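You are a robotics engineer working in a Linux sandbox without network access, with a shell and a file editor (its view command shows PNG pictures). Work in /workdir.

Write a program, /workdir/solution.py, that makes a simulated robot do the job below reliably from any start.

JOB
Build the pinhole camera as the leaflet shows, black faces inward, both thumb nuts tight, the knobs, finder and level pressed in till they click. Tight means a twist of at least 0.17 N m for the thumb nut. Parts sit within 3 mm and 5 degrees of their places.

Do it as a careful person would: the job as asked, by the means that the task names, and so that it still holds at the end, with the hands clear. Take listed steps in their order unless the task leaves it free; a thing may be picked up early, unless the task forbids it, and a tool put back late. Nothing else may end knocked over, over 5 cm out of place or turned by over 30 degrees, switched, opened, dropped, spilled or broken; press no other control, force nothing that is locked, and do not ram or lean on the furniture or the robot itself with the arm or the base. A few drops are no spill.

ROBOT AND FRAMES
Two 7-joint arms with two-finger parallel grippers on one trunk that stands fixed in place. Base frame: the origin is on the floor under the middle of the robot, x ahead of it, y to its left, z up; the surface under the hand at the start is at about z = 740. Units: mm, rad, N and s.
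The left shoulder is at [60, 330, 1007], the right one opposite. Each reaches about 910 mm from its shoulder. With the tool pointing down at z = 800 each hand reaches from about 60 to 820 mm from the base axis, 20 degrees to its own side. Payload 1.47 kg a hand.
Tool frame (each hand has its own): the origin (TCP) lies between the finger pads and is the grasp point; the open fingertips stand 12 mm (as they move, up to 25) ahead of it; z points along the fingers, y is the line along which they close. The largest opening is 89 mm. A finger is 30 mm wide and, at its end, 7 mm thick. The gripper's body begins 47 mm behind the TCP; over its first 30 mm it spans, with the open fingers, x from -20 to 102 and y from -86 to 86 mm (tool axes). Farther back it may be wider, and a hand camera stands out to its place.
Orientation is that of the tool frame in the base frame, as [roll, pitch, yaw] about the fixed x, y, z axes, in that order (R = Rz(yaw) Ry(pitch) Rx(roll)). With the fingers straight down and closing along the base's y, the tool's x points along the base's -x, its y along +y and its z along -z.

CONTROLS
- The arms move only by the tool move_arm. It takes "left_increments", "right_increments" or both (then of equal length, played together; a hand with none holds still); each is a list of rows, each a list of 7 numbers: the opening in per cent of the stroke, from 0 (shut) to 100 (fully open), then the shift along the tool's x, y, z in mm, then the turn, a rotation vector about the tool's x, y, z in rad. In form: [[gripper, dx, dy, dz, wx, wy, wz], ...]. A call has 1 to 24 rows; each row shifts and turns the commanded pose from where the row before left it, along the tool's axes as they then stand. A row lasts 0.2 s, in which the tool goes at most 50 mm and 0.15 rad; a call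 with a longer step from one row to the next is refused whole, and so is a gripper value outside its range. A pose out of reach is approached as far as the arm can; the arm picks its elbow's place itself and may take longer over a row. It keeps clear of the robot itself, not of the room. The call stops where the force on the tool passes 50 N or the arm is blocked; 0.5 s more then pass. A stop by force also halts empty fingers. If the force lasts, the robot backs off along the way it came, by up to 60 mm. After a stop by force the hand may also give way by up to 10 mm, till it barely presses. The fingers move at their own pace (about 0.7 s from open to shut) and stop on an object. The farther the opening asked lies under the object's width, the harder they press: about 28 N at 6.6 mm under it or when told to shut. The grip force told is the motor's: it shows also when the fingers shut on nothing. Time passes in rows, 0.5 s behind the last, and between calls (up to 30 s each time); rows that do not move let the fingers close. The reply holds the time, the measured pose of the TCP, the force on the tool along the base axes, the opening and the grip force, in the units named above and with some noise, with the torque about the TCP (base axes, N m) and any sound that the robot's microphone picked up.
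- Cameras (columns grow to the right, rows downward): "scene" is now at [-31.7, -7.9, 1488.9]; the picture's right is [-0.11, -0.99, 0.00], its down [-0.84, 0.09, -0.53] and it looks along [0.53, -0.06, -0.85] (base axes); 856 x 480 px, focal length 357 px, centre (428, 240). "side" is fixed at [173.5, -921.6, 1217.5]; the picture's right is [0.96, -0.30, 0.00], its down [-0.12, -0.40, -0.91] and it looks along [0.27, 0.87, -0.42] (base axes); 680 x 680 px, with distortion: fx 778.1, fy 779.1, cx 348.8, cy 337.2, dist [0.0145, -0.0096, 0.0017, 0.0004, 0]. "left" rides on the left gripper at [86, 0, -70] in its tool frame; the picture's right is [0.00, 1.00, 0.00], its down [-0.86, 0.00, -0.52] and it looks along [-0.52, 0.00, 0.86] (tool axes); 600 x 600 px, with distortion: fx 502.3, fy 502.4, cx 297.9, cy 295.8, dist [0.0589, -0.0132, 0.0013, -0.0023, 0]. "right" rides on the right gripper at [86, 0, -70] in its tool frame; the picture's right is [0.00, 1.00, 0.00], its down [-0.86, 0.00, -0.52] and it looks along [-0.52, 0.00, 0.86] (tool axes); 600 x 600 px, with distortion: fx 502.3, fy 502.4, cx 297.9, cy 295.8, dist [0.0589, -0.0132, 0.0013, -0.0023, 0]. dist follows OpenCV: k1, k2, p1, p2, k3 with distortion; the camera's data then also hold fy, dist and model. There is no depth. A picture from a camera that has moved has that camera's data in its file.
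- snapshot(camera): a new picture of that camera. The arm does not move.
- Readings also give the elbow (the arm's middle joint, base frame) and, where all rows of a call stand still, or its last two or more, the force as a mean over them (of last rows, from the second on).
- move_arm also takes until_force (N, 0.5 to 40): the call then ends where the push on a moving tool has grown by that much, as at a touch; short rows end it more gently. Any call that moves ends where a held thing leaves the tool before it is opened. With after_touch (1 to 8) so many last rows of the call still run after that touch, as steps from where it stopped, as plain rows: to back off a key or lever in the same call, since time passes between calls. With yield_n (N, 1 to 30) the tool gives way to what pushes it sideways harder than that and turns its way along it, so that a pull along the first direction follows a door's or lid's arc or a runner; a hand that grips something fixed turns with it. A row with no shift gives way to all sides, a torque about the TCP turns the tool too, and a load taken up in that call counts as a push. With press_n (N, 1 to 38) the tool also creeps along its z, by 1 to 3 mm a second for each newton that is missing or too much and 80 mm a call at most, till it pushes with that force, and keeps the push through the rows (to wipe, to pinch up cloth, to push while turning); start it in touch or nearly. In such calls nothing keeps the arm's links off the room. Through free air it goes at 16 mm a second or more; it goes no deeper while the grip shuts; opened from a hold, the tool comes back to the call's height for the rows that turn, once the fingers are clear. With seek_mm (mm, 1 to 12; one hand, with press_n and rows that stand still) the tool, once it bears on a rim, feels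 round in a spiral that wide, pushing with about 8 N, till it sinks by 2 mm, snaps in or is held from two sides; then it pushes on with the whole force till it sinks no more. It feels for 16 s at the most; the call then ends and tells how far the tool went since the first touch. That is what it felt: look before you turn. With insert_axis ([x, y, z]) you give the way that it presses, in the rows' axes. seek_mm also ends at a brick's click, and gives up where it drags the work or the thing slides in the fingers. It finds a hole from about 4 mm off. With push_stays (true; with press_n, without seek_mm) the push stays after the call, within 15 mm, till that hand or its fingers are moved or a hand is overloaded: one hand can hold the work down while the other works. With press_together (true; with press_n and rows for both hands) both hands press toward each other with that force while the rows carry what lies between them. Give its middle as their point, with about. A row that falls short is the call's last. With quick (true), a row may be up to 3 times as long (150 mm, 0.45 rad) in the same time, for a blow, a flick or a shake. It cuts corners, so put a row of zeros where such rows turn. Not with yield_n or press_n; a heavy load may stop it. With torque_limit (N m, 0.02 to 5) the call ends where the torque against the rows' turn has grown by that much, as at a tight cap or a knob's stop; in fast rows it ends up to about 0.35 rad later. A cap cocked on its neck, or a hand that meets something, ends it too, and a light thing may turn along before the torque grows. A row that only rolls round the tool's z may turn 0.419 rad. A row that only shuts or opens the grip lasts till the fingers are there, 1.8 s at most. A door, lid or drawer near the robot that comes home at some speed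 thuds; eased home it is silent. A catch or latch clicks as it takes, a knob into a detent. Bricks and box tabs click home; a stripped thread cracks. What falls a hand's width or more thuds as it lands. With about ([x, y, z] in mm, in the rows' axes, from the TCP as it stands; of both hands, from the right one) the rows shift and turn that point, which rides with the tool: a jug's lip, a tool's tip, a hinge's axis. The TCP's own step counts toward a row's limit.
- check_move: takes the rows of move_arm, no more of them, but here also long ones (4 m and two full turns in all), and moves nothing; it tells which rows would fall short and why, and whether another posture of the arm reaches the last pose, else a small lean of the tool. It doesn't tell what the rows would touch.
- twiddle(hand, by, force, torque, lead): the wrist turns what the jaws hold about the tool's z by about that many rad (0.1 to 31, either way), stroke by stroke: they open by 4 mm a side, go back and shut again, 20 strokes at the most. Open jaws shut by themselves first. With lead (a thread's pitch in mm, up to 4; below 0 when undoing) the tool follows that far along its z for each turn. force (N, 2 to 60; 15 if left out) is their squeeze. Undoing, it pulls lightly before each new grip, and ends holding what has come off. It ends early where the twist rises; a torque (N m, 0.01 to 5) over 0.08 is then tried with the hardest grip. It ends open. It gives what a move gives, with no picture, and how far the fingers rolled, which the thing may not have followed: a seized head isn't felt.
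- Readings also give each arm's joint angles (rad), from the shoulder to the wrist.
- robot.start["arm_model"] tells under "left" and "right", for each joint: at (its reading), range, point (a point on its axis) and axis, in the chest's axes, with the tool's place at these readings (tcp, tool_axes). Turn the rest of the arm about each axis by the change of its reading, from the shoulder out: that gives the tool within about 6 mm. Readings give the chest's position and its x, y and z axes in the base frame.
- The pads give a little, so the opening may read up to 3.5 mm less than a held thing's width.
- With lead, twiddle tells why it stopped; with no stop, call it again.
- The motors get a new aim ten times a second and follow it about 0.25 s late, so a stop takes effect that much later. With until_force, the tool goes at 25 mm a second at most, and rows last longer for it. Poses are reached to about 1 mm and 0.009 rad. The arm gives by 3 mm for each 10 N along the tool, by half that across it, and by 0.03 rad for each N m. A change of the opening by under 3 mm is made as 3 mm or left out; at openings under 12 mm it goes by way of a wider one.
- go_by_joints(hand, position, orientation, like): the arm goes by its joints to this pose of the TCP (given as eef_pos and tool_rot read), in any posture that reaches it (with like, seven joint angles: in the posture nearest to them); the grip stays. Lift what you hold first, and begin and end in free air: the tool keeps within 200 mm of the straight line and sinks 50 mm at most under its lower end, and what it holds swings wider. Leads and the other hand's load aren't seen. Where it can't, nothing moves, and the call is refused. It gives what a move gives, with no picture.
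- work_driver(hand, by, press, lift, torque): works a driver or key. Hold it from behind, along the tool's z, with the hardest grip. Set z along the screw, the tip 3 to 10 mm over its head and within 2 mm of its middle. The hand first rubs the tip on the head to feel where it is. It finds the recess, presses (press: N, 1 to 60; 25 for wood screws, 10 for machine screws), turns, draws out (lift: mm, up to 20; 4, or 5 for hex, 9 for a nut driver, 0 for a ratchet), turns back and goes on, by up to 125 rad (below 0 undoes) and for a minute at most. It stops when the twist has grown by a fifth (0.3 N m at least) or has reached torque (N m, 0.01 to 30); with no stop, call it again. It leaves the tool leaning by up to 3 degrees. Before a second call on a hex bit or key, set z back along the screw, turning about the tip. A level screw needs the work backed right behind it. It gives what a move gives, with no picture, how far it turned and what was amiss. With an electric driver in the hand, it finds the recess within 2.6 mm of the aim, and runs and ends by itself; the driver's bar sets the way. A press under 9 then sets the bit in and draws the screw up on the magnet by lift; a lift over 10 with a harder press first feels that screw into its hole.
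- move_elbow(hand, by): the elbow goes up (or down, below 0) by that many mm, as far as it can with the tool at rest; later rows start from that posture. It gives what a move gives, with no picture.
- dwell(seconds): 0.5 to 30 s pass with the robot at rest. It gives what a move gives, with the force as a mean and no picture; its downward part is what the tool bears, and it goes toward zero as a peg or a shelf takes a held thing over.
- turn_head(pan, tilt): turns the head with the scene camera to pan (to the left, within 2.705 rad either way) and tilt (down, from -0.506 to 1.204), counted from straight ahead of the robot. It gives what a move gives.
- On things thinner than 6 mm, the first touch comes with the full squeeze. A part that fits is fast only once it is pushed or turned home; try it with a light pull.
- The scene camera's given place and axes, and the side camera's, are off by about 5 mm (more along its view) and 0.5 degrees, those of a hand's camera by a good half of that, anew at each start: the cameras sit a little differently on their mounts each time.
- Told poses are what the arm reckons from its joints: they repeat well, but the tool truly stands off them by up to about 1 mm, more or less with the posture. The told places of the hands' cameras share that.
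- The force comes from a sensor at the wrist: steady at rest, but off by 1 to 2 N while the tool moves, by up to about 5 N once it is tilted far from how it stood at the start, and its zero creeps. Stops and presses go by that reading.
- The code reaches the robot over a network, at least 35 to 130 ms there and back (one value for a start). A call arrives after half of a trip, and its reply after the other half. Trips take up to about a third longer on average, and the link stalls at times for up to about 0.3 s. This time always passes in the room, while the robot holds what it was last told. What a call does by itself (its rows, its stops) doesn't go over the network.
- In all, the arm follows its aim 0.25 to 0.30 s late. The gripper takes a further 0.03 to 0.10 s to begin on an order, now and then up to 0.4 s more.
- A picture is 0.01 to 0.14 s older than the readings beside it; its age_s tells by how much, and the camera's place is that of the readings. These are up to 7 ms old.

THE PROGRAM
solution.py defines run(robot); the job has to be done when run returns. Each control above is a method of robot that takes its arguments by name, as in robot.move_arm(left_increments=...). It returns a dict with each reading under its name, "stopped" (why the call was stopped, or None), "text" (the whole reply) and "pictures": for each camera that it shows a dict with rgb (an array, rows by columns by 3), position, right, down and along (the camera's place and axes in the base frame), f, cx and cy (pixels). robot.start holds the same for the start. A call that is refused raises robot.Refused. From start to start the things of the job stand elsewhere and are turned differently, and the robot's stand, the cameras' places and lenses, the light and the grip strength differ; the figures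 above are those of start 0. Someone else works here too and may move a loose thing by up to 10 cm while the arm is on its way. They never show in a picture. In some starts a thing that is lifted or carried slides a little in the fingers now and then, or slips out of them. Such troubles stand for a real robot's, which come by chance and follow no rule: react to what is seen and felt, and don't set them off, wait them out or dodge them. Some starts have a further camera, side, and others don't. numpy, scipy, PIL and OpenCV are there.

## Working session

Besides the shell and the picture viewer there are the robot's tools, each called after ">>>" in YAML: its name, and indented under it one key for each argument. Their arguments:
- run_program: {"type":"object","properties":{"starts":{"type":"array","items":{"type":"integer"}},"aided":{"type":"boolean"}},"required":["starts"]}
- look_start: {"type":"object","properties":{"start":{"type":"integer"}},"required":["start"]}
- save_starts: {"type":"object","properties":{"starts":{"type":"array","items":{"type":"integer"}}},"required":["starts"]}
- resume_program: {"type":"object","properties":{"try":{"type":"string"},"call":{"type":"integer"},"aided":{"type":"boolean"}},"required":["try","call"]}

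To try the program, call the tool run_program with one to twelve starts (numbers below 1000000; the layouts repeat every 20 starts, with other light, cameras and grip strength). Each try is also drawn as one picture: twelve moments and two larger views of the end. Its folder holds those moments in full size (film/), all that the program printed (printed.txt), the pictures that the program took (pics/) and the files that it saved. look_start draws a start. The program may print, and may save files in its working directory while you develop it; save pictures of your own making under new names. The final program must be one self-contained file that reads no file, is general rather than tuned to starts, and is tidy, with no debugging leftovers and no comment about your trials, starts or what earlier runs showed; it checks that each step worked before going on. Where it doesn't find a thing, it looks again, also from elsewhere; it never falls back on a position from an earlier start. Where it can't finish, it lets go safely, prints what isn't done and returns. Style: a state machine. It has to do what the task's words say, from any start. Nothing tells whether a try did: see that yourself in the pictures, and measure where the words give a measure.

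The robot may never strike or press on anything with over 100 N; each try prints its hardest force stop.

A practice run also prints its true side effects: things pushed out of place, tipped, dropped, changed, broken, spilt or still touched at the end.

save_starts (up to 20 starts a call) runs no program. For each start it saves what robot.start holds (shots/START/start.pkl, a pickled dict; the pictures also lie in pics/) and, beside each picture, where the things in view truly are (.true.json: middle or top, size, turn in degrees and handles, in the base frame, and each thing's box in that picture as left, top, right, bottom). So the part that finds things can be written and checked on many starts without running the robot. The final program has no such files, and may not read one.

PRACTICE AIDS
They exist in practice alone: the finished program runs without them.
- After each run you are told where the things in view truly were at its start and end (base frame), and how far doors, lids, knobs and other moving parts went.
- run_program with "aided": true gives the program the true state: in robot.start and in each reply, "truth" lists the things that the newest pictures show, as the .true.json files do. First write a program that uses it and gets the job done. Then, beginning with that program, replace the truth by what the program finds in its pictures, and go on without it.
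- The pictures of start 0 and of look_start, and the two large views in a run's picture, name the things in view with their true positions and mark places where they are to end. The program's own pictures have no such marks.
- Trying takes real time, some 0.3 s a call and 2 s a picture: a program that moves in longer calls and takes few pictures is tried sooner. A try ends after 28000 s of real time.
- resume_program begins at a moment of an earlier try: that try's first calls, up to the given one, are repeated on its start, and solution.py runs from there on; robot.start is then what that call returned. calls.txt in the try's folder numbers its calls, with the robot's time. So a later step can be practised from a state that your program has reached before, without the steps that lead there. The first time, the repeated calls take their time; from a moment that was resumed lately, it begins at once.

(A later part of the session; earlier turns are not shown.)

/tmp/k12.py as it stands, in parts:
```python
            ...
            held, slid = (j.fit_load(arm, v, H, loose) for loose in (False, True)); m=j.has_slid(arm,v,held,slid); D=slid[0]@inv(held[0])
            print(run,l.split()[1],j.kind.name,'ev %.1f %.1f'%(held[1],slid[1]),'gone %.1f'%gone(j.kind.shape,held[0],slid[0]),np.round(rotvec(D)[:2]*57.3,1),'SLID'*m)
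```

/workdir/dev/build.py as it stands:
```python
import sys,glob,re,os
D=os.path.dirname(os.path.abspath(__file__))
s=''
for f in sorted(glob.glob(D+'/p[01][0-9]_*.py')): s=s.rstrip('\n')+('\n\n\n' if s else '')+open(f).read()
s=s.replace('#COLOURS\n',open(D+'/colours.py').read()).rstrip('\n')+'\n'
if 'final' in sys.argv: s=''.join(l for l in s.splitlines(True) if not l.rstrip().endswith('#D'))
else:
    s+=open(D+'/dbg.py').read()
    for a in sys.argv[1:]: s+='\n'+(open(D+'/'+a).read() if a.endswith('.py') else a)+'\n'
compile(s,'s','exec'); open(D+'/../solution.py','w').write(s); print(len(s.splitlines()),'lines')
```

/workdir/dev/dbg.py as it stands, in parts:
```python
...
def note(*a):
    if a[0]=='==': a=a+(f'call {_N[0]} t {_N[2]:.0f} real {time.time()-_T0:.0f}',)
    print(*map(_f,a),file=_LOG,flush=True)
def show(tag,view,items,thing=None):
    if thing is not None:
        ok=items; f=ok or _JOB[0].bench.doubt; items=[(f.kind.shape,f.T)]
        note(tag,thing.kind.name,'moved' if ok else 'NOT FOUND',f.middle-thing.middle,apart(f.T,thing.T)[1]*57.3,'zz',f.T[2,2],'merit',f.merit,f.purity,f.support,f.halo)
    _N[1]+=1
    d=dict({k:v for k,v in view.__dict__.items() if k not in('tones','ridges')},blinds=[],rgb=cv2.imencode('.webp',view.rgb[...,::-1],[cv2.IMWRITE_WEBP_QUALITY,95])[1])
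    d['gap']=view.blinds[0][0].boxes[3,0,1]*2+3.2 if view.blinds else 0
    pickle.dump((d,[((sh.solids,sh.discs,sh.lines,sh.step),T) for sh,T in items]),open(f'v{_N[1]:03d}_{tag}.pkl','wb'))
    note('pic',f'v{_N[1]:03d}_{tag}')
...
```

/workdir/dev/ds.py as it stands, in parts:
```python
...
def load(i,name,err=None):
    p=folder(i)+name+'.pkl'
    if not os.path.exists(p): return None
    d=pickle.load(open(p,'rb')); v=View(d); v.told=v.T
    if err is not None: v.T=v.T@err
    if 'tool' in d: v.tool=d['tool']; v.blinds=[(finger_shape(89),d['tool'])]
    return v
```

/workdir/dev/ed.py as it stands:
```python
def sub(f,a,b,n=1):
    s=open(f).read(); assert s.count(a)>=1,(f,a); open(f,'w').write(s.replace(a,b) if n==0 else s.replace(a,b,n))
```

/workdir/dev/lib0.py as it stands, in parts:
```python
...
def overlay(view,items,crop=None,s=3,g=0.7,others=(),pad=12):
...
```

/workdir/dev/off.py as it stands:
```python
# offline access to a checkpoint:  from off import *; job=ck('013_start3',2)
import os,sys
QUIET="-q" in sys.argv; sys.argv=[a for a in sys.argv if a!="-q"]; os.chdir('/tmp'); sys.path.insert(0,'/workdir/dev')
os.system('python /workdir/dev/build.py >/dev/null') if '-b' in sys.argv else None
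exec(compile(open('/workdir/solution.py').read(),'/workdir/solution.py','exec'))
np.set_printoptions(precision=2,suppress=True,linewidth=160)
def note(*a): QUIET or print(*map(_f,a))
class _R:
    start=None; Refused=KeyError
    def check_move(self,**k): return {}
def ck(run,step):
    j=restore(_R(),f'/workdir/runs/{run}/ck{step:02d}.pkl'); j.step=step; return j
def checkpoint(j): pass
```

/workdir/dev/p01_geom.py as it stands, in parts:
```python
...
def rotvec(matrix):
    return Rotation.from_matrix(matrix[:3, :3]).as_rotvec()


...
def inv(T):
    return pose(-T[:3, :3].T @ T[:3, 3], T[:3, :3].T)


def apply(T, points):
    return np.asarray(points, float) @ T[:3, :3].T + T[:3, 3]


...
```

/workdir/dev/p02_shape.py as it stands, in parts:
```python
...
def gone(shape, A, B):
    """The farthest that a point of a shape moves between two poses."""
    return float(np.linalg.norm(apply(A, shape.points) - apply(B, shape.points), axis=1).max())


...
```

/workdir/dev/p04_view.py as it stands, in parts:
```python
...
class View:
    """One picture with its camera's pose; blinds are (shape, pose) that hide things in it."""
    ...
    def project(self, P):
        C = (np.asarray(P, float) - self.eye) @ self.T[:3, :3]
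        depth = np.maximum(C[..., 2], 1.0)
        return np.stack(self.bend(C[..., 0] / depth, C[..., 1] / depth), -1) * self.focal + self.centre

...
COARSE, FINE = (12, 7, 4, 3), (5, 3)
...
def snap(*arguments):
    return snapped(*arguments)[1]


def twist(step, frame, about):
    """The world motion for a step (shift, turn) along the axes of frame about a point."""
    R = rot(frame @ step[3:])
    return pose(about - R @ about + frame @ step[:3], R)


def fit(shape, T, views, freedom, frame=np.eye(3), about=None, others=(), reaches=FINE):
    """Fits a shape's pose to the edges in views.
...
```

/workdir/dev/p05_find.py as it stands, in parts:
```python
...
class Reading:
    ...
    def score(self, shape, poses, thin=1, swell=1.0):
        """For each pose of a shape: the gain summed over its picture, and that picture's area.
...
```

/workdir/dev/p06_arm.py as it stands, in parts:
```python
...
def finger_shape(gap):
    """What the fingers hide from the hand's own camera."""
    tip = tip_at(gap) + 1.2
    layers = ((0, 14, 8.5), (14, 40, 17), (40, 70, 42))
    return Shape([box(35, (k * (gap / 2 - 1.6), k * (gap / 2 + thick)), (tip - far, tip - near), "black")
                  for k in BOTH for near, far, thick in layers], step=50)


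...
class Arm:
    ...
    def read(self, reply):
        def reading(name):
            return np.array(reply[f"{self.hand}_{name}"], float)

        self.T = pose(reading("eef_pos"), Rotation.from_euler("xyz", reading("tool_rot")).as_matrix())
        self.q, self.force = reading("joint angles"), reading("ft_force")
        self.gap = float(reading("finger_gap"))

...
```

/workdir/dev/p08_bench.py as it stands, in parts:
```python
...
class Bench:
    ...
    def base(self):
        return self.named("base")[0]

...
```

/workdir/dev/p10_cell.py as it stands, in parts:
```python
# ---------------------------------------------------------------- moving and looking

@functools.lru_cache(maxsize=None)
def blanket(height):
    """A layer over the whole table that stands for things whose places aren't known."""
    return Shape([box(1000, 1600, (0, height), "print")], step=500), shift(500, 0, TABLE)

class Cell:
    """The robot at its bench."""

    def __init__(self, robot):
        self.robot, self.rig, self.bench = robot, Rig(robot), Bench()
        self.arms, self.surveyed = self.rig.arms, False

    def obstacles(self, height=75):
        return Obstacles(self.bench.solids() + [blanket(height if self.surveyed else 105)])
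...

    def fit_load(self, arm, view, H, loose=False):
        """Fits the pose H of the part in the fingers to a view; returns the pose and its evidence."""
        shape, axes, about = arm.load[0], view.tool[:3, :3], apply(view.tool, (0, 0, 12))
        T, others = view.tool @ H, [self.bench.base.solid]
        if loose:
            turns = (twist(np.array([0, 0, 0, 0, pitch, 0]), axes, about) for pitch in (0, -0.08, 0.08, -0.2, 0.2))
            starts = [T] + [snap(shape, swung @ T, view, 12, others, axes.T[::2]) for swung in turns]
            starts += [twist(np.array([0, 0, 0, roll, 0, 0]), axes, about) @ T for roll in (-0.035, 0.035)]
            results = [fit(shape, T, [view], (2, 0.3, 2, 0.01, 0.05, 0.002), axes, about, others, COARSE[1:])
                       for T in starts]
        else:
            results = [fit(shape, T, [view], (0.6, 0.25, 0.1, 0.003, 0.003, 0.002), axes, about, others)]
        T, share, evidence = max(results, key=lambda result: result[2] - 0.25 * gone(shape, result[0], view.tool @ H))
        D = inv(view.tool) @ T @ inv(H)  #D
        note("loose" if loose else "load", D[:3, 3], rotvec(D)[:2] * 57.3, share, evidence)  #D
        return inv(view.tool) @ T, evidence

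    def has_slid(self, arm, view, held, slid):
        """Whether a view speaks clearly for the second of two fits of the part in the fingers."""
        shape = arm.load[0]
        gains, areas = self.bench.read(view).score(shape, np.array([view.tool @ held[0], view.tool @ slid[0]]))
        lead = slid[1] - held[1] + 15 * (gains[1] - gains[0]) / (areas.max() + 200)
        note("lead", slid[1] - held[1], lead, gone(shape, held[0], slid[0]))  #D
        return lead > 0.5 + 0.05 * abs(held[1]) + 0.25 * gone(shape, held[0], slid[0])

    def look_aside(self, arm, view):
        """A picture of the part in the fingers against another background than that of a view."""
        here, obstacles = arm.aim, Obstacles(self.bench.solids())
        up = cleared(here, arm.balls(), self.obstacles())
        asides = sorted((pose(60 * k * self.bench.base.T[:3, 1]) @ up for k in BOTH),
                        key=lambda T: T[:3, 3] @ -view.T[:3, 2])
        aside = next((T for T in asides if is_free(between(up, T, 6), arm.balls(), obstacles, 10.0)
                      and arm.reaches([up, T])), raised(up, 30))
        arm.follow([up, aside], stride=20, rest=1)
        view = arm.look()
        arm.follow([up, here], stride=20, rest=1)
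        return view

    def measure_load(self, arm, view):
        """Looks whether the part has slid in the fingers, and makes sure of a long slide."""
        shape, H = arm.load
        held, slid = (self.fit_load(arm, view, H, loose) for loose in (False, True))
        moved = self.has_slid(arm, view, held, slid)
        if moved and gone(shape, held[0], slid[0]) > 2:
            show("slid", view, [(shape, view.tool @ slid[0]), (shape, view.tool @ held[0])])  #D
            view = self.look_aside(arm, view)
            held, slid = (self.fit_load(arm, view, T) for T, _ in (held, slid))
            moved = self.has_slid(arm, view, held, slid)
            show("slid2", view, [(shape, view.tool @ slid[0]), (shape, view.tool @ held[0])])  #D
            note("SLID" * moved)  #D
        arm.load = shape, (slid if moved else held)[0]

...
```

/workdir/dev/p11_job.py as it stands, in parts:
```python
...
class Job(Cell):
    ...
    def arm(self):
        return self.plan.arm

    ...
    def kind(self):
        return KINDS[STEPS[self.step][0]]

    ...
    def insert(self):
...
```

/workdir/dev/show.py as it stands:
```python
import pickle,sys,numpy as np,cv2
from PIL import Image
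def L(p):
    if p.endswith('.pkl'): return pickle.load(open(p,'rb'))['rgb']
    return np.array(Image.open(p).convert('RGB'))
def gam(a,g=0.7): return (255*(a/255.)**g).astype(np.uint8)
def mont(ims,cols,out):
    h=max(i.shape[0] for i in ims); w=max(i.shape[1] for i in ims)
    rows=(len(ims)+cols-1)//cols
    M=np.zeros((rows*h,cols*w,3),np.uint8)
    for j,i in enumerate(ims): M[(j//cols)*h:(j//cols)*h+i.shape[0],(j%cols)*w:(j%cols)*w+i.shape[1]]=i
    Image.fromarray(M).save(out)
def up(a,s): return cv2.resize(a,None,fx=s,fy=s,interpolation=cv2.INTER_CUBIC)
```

```bash
cd /workdir/dev; export OMP_NUM_THREADS=1; sed -i "s/'SLID'\*m/'SLID'*int(m)/" /tmp/k12.py; sed -i 's/note("SLID" \* moved)/note("SLID" * int(moved))/' p10_cell.py; python build.py;  python /tmp/k12.py -q 017_start0 017_start3 017_start5 022_start5 023_start5 | cut -c4-
```

```text
2543 lines
_start0 v002_sight roller ev 13.2 13.3 gone 0.1 [0. 0.] 
_start0 v006_sight roller ev 13.0 13.9 gone 0.5 [ 0.4 -0.1] 
_start0 v010_sight baffle ev 11.5 14.6 gone 4.3 [0.1 1.6] SLID
_start0 v014_sight baffle ev 13.0 15.1 gone 0.5 [-0.1  0.2] SLID
_start3 v002_sight roller ev 10.2 10.3 gone 0.2 [-0.1 -0.1] SLID
_start3 v006_sight roller ev 9.9 10.4 gone 0.3 [-0.  0.] 
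_start3 v010_sight baffle ev 14.1 14.5 gone 0.2 [-0.  -0.2] 
_start3 v014_sight baffle ev 13.0 14.5 gone 0.6 [-0.1 -0.6] SLID
_start3 v019_sight film roll ev 27.3 31.4 gone 1.4 [-0.2 -0.8] SLID
_start3 v023_sight spool ev 27.6 32.1 gone 1.4 [-0.  -0.3] SLID
_start3 v028_sight end block ev 55.6 57.3 gone 0.1 [-0.  0.] 
_start3 v033_sight end block ev 96.3 96.8 gone 0.2 [0.  0.2] 
_start3 v038_sight front panel ev 73.6 71.3 gone 0.5 [ 0.  -0.3] 
_start3 v043_sight window panel ev 42.5 44.9 gone 1.1 [ 0.2 -0.1] 
_start3 v047_sight pinhole plate ev 4.8 8.8 gone 8.6 [ 0.  -1.3] SLID
_start3 v052_sight top plate ev 71.5 77.2 gone 1.2 [-0.9  0.2] SLID
_start3 v057_sight thumb nut ev 21.5 21.5 gone 0.0 [-0.1 -0.1] 
_start3 v062_sight thumb nut ev 21.5 23.8 gone 1.1 [ 0.  -0.8] SLID
_start5 v002_sight roller ev 13.1 13.3 gone 0.5 [ 0.  -0.1] 
_start5 v006_sight roller ev 12.5 13.8 gone 0.4 [0.4 0. ] 
_start5 v010_sight baffle ev 12.2 13.4 gone 1.5 [-0. -1.] 
_start5 v014_sight baffle ev 12.7 13.9 gone 0.5 [-0.  -0.3] 
_start5 v019_sight film roll ev 25.5 32.6 gone 1.2 [-0.1 -0.3] SLID
_start5 v023_sight spool ev 35.9 39.1 gone 0.9 [-0.  -0.2] SLID
_start5 v028_sight end block ev 56.8 57.3 gone 0.5 [ 0.  -0.2] 
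_start5 v033_sight end block ev 64.6 65.0 gone 0.1 [-0.1 -0. ] 
_start5 v038_sight front panel ev 64.4 71.2 gone 0.8 [ 0.  -0.2] SLID
_start5 v043_sight window panel ev 47.0 51.1 gone 0.8 [ 0.6 -0. ] SLID
_start5 v047_sight pinhole plate ev 7.6 13.5 gone 11.3 [ -0.2 -10.6] SLID
_start5 v052_sight top plate ev 80.6 81.0 gone 0.6 [1.1 0. ] 
_start5 v057_sight thumb nut ev 19.9 22.0 gone 1.1 [ 0.1 -0.8] SLID
_start5 v062_sight thumb nut ev 15.6 17.0 gone 0.9 [-1.1 -0.6] 
_start5 v067_sight knob ev 0.1 20.8 gone 5.7 [-1.7  3.5] SLID
_start5 v004_slid knob ev -1.0 12.5 gone 6.0 [  0.  -11.2] SLID
_start5 v015_sight knob ev 4.7 17.6 gone 1.8 [-1.9 -3.6] SLID
_start5 v021_sight level ev 17.8 23.1 gone 1.5 [ 1.8 -1.8] SLID
_start5 v027_sight finder ev 28.5 32.5 gone 0.8 [-0.1 -0.8] SLID
_start5 v031_slid finder ev 16.4 17.2 gone 0.3 [-0.3 -0.1] 
_start5 v056_slid finder ev 17.2 17.4 gone 0.3 [-0.  -0.2] 
_start5 v004_sight knob ev 16.8 19.1 gone 0.7 [-2.  -0.6] SLID
_start5 v013_slid knob ev -1.2 18.4 gone 4.8 [-0.  -5.5] SLID
_start5 v021_sight level ev 16.7 17.9 gone 0.6 [-0.4 -1. ] SLID
_start5 v026_sight finder ev 31.6 32.7 gone 0.8 [-0.1 -0.3] 
_start5 v029_sight finder ev 20.4 19.9 gone 0.3 [-0.2 -0.1] 
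_start5 v033_slid shutter ev 18.7 18.7 gone 1.0 [ 0.  -0.8] 
```

```bash
cd /workdir/dev; export OMP_NUM_THREADS=1; cat > /tmp/k13.py <<'E'
import sys; sys.path.insert(0,'/workdir/dev')
from off import *
from show import *
import glob
exec(open('/workdir/dev/lib0.py').read().split("def overlay")[1].split("def bundle")[0].join(["def overlay",""]))
def gv(run,n):
    d,items=pickle.load(open(glob.glob(f'/workdir/runs/{run}/v{n:03d}_*')[0],'rb')); d.pop('_tones',0)
    v=View.__new__(View); v.__dict__.update(d); v.rgb=cv2.imdecode(d['rgb'],1)[...,::-1].copy(); v.blinds=[(finger_shape(round(d['gap'])),v.tool)]
    return v,items
ims=[]
for run,n,step in (('017_start3',47,10),('017_start5',47,10),('017_start0',10,2)):
    j=ck(run,step); v,it=gv(run,n); arm=j.arms[0]; H=inv(v.tool)@it[0][1]; arm.load=(j.kind.shape,H); j.bench.base.T=it[1][1]
    held, slid = (j.fit_load(arm, v, H, loose) for loose in (False, True)); m=j.has_slid(arm,v,held,slid)
    u=v.project(apply(it[0][1],j.kind.shape.middle)).astype(int); r=130
    for items in ([],[(j.kind.shape,v.tool@held[0])],[(j.kind.shape,v.tool@slid[0])]):
        ims.append(overlay(v,items,(u[0]-35,u[1]-r-20,u[0]+35,u[1]+r-20),2.6))
mont(ims,9,'/workdir/v/a.png')
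E
python /tmp/k13.py
```

```text
load [0.1 -0.0 -0.0] [0.0 -0.0] 0.50 4.77
loose [4.3 -0.1 -7.4] [0.0 -1.3] 0.58 8.80
lead 4.03 4.40 8.56
load [0.6 0.0 0.0] [0.0 0.0] 0.65 7.65
loose [14.3 -0.2 -0.7] [-0.2 -10.5] 0.80 13.53
lead 5.88 7.29 11.25
load [0.0 0.0 -0.0] [0.0 -0.0] 0.85 11.52
loose [-0.2 0.1 -3.4] [0.1 1.6] 0.92 14.58
lead 3.06 3.15 4.27
```

View /workdir/v/a.png

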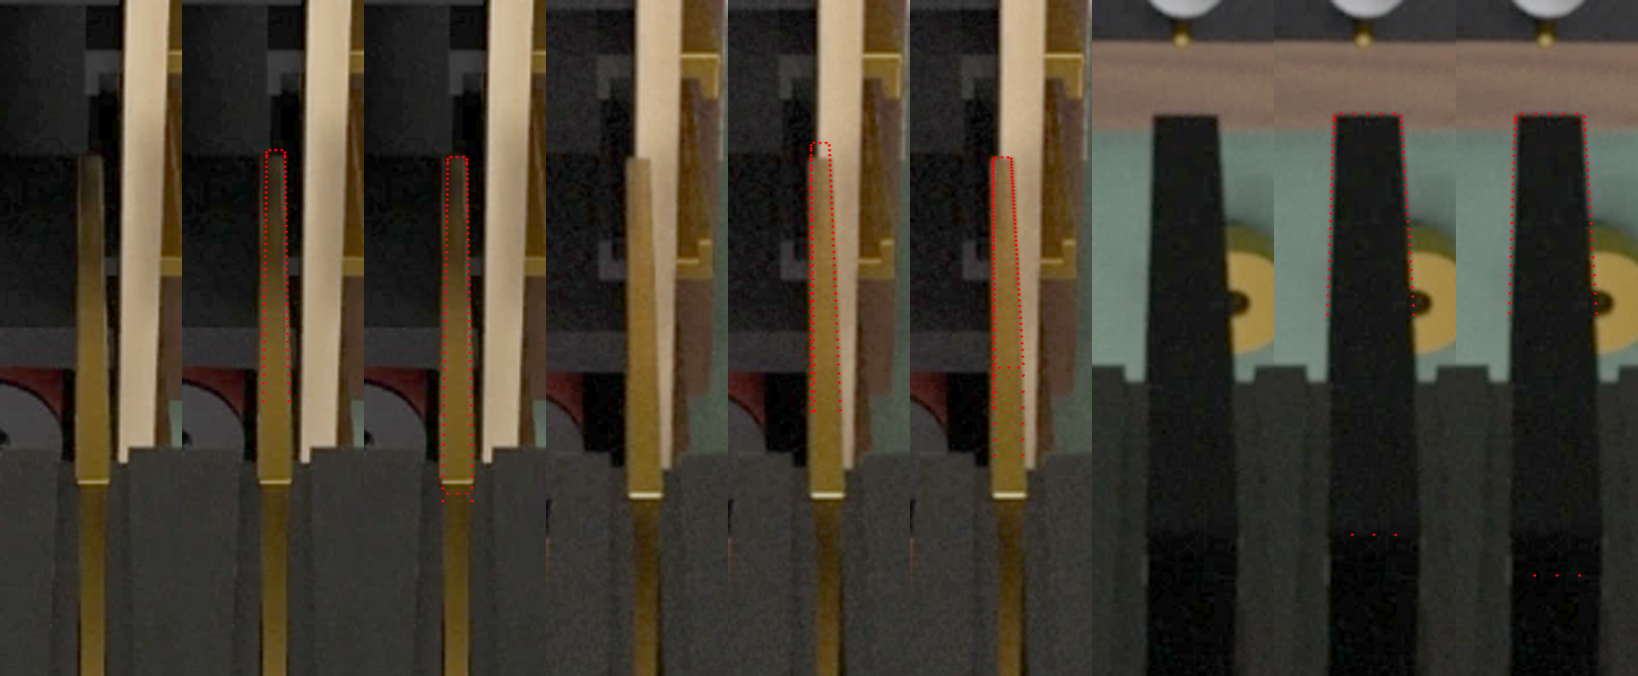

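```bash
cd /workdir/dev; export OMP_NUM_THREADS=1; python - <<'E'
from ed import sub
sub('p06_arm.py','(k * (gap / 2 - 1.6), k * (gap / 2 + thick))','(k * max(gap / 2 - 1.6, gap / 4), k * (gap / 2 + thick))')
sub('dbg.py',"d['gap']=view.blinds[0][0].boxes[3,0,1]*2+3.2 if","d['gap']=view.blinds[0][0].boxes[3,1,1]*2-17 if")
s=open('p10_cell.py').read()
a=s.index('    def fit_load('); b=s.index('    def look_aside(')
s=s[:a]+'''    def fit_load(self, arm, view, H, loose=False):
        """Fits the pose H of the part in the fingers to a view; returns the pose and its evidence."""
        shape, axes, about = arm.load[0], view.tool[:3, :3], apply(view.tool, PINCH)
        start, others = view.tool @ H, [self.bench.base.solid]
        trials = [(start, (0.6, 0.25, 0.1, 0.003, 0.003, 0.002))]
        if loose:
            swings = [(0, pitch) for pitch in (0, -0.035, 0.035, -0.08, 0.08, -0.2, 0.2)] + [(-0.035, 0), (0.035, 0)]
            swung = [twist(np.array([0, 0, 0, *swing, 0]), axes, about) @ start for swing in swings]
            trials = [(T, (0.6, 0.3, 0.6, 0.01, 0.03, 0.002)) for T in swung]
            for T in swung[:1] + swung[3:7]:
                trials.append((snap(shape, T, view, 12, others, axes.T[::2]), (2, 0.3, 2, 0.01, 0.05, 0.002)))
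        results = [fit(shape, T, [view], freedom, axes, about, others, COARSE[1:] if loose else FINE)
                   for T, freedom in trials]
        T, share, evidence = max(results, key=lambda result: result[2] - slide_cost(shape, start, result[0], about))
        D = inv(view.tool) @ T @ inv(H)  #D
        note("loose" if loose else "load", apply(D, PINCH) - PINCH, rotvec(D)[:2] * 57.3, share, evidence)  #D
        return inv(view.tool) @ T, evidence

    def has_slid(self, arm, view, held, slid):
        """Whether a view speaks clearly for the second of two fits of the part in the fingers."""
        shape, poses = arm.load[0], view.tool @ np.array([held[0], slid[0]])
        gains, areas = self.bench.read(view).score(shape, poses)
        lead = slid[1] - held[1] + 15 * (gains[1] - gains[0]) / (areas.max() + 200)
        doubt = (0.5 + 0.05 * abs(held[1])) * (1 if gone(shape, *poses) > 2 else 4)
        note("lead", lead, "needs", doubt + slide_cost(shape, *poses, apply(view.tool, PINCH)))  #D
        return lead > doubt + slide_cost(shape, *poses, apply(view.tool, PINCH))

'''+s[b:]
s=s.replace('''class Cell:''','''def slide_cost(shape, A, B, pinch):
    """The evidence that it takes to believe in a slide from pose A to B. A turn about the pinch
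    or a slide downward is likelier than any other."""
    x, y, z = apply(B @ inv(A), pinch) - pinch
    return 0.25 * gone(shape, A, B) + 0.7 * math.hypot(x, y, max(z, 0))


class Cell:''')
s=s.replace('''# ---------------------------------------------------------------- moving and looking
''','''# ---------------------------------------------------------------- moving and looking

PINCH = np.array([0.0, 0.0, 16.0])

''')
open('p10_cell.py','w').write(s)
E
python build.py; python /tmp/k13.py;  python /tmp/k12.py -q 017_start0 017_start3 017_start5 022_start5 023_start5 | cut -c4- | grep SLID
```

```text
2555 lines
load [-0.3 -0.0 -0.0] [0.0 -0.0] 0.53 6.14
loose [-0.1 0.8 -0.2] [-1.6 -0.4] 0.73 9.03
lead -6.02 needs 2.12
load [0.6 0.0 -0.0] [0.0 0.0] 0.64 7.04
loose [-0.5 0.3 -0.7] [0.3 -0.6] 0.69 9.79
lead 3.13 needs 2.27
load [-0.0 0.0 -0.0] [0.0 -0.0] 0.85 11.51
loose [0.0 0.0 -0.5] [0.1 0.2] 0.86 11.89
lead 0.56 needs 4.77
_start5 v047_sight pinhole plate ev 7.0 9.8 gone 2.0 [ 0.3 -0.6] SLID
_start5 v067_sight knob ev 0.1 19.9 gone 5.8 [-0.2  3.6] SLID
_start5 v004_slid knob ev -1.0 12.6 gone 6.2 [  0.  -11.5] SLID
_start5 v015_sight knob ev 4.7 17.6 gone 1.7 [-2.  -3.4] SLID
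_start5 v013_slid knob ev -1.2 18.4 gone 4.8 [ 0.  -5.5] SLID
```

```bash
cd /workdir/dev; python build.py
```

```text
2555 lines
```

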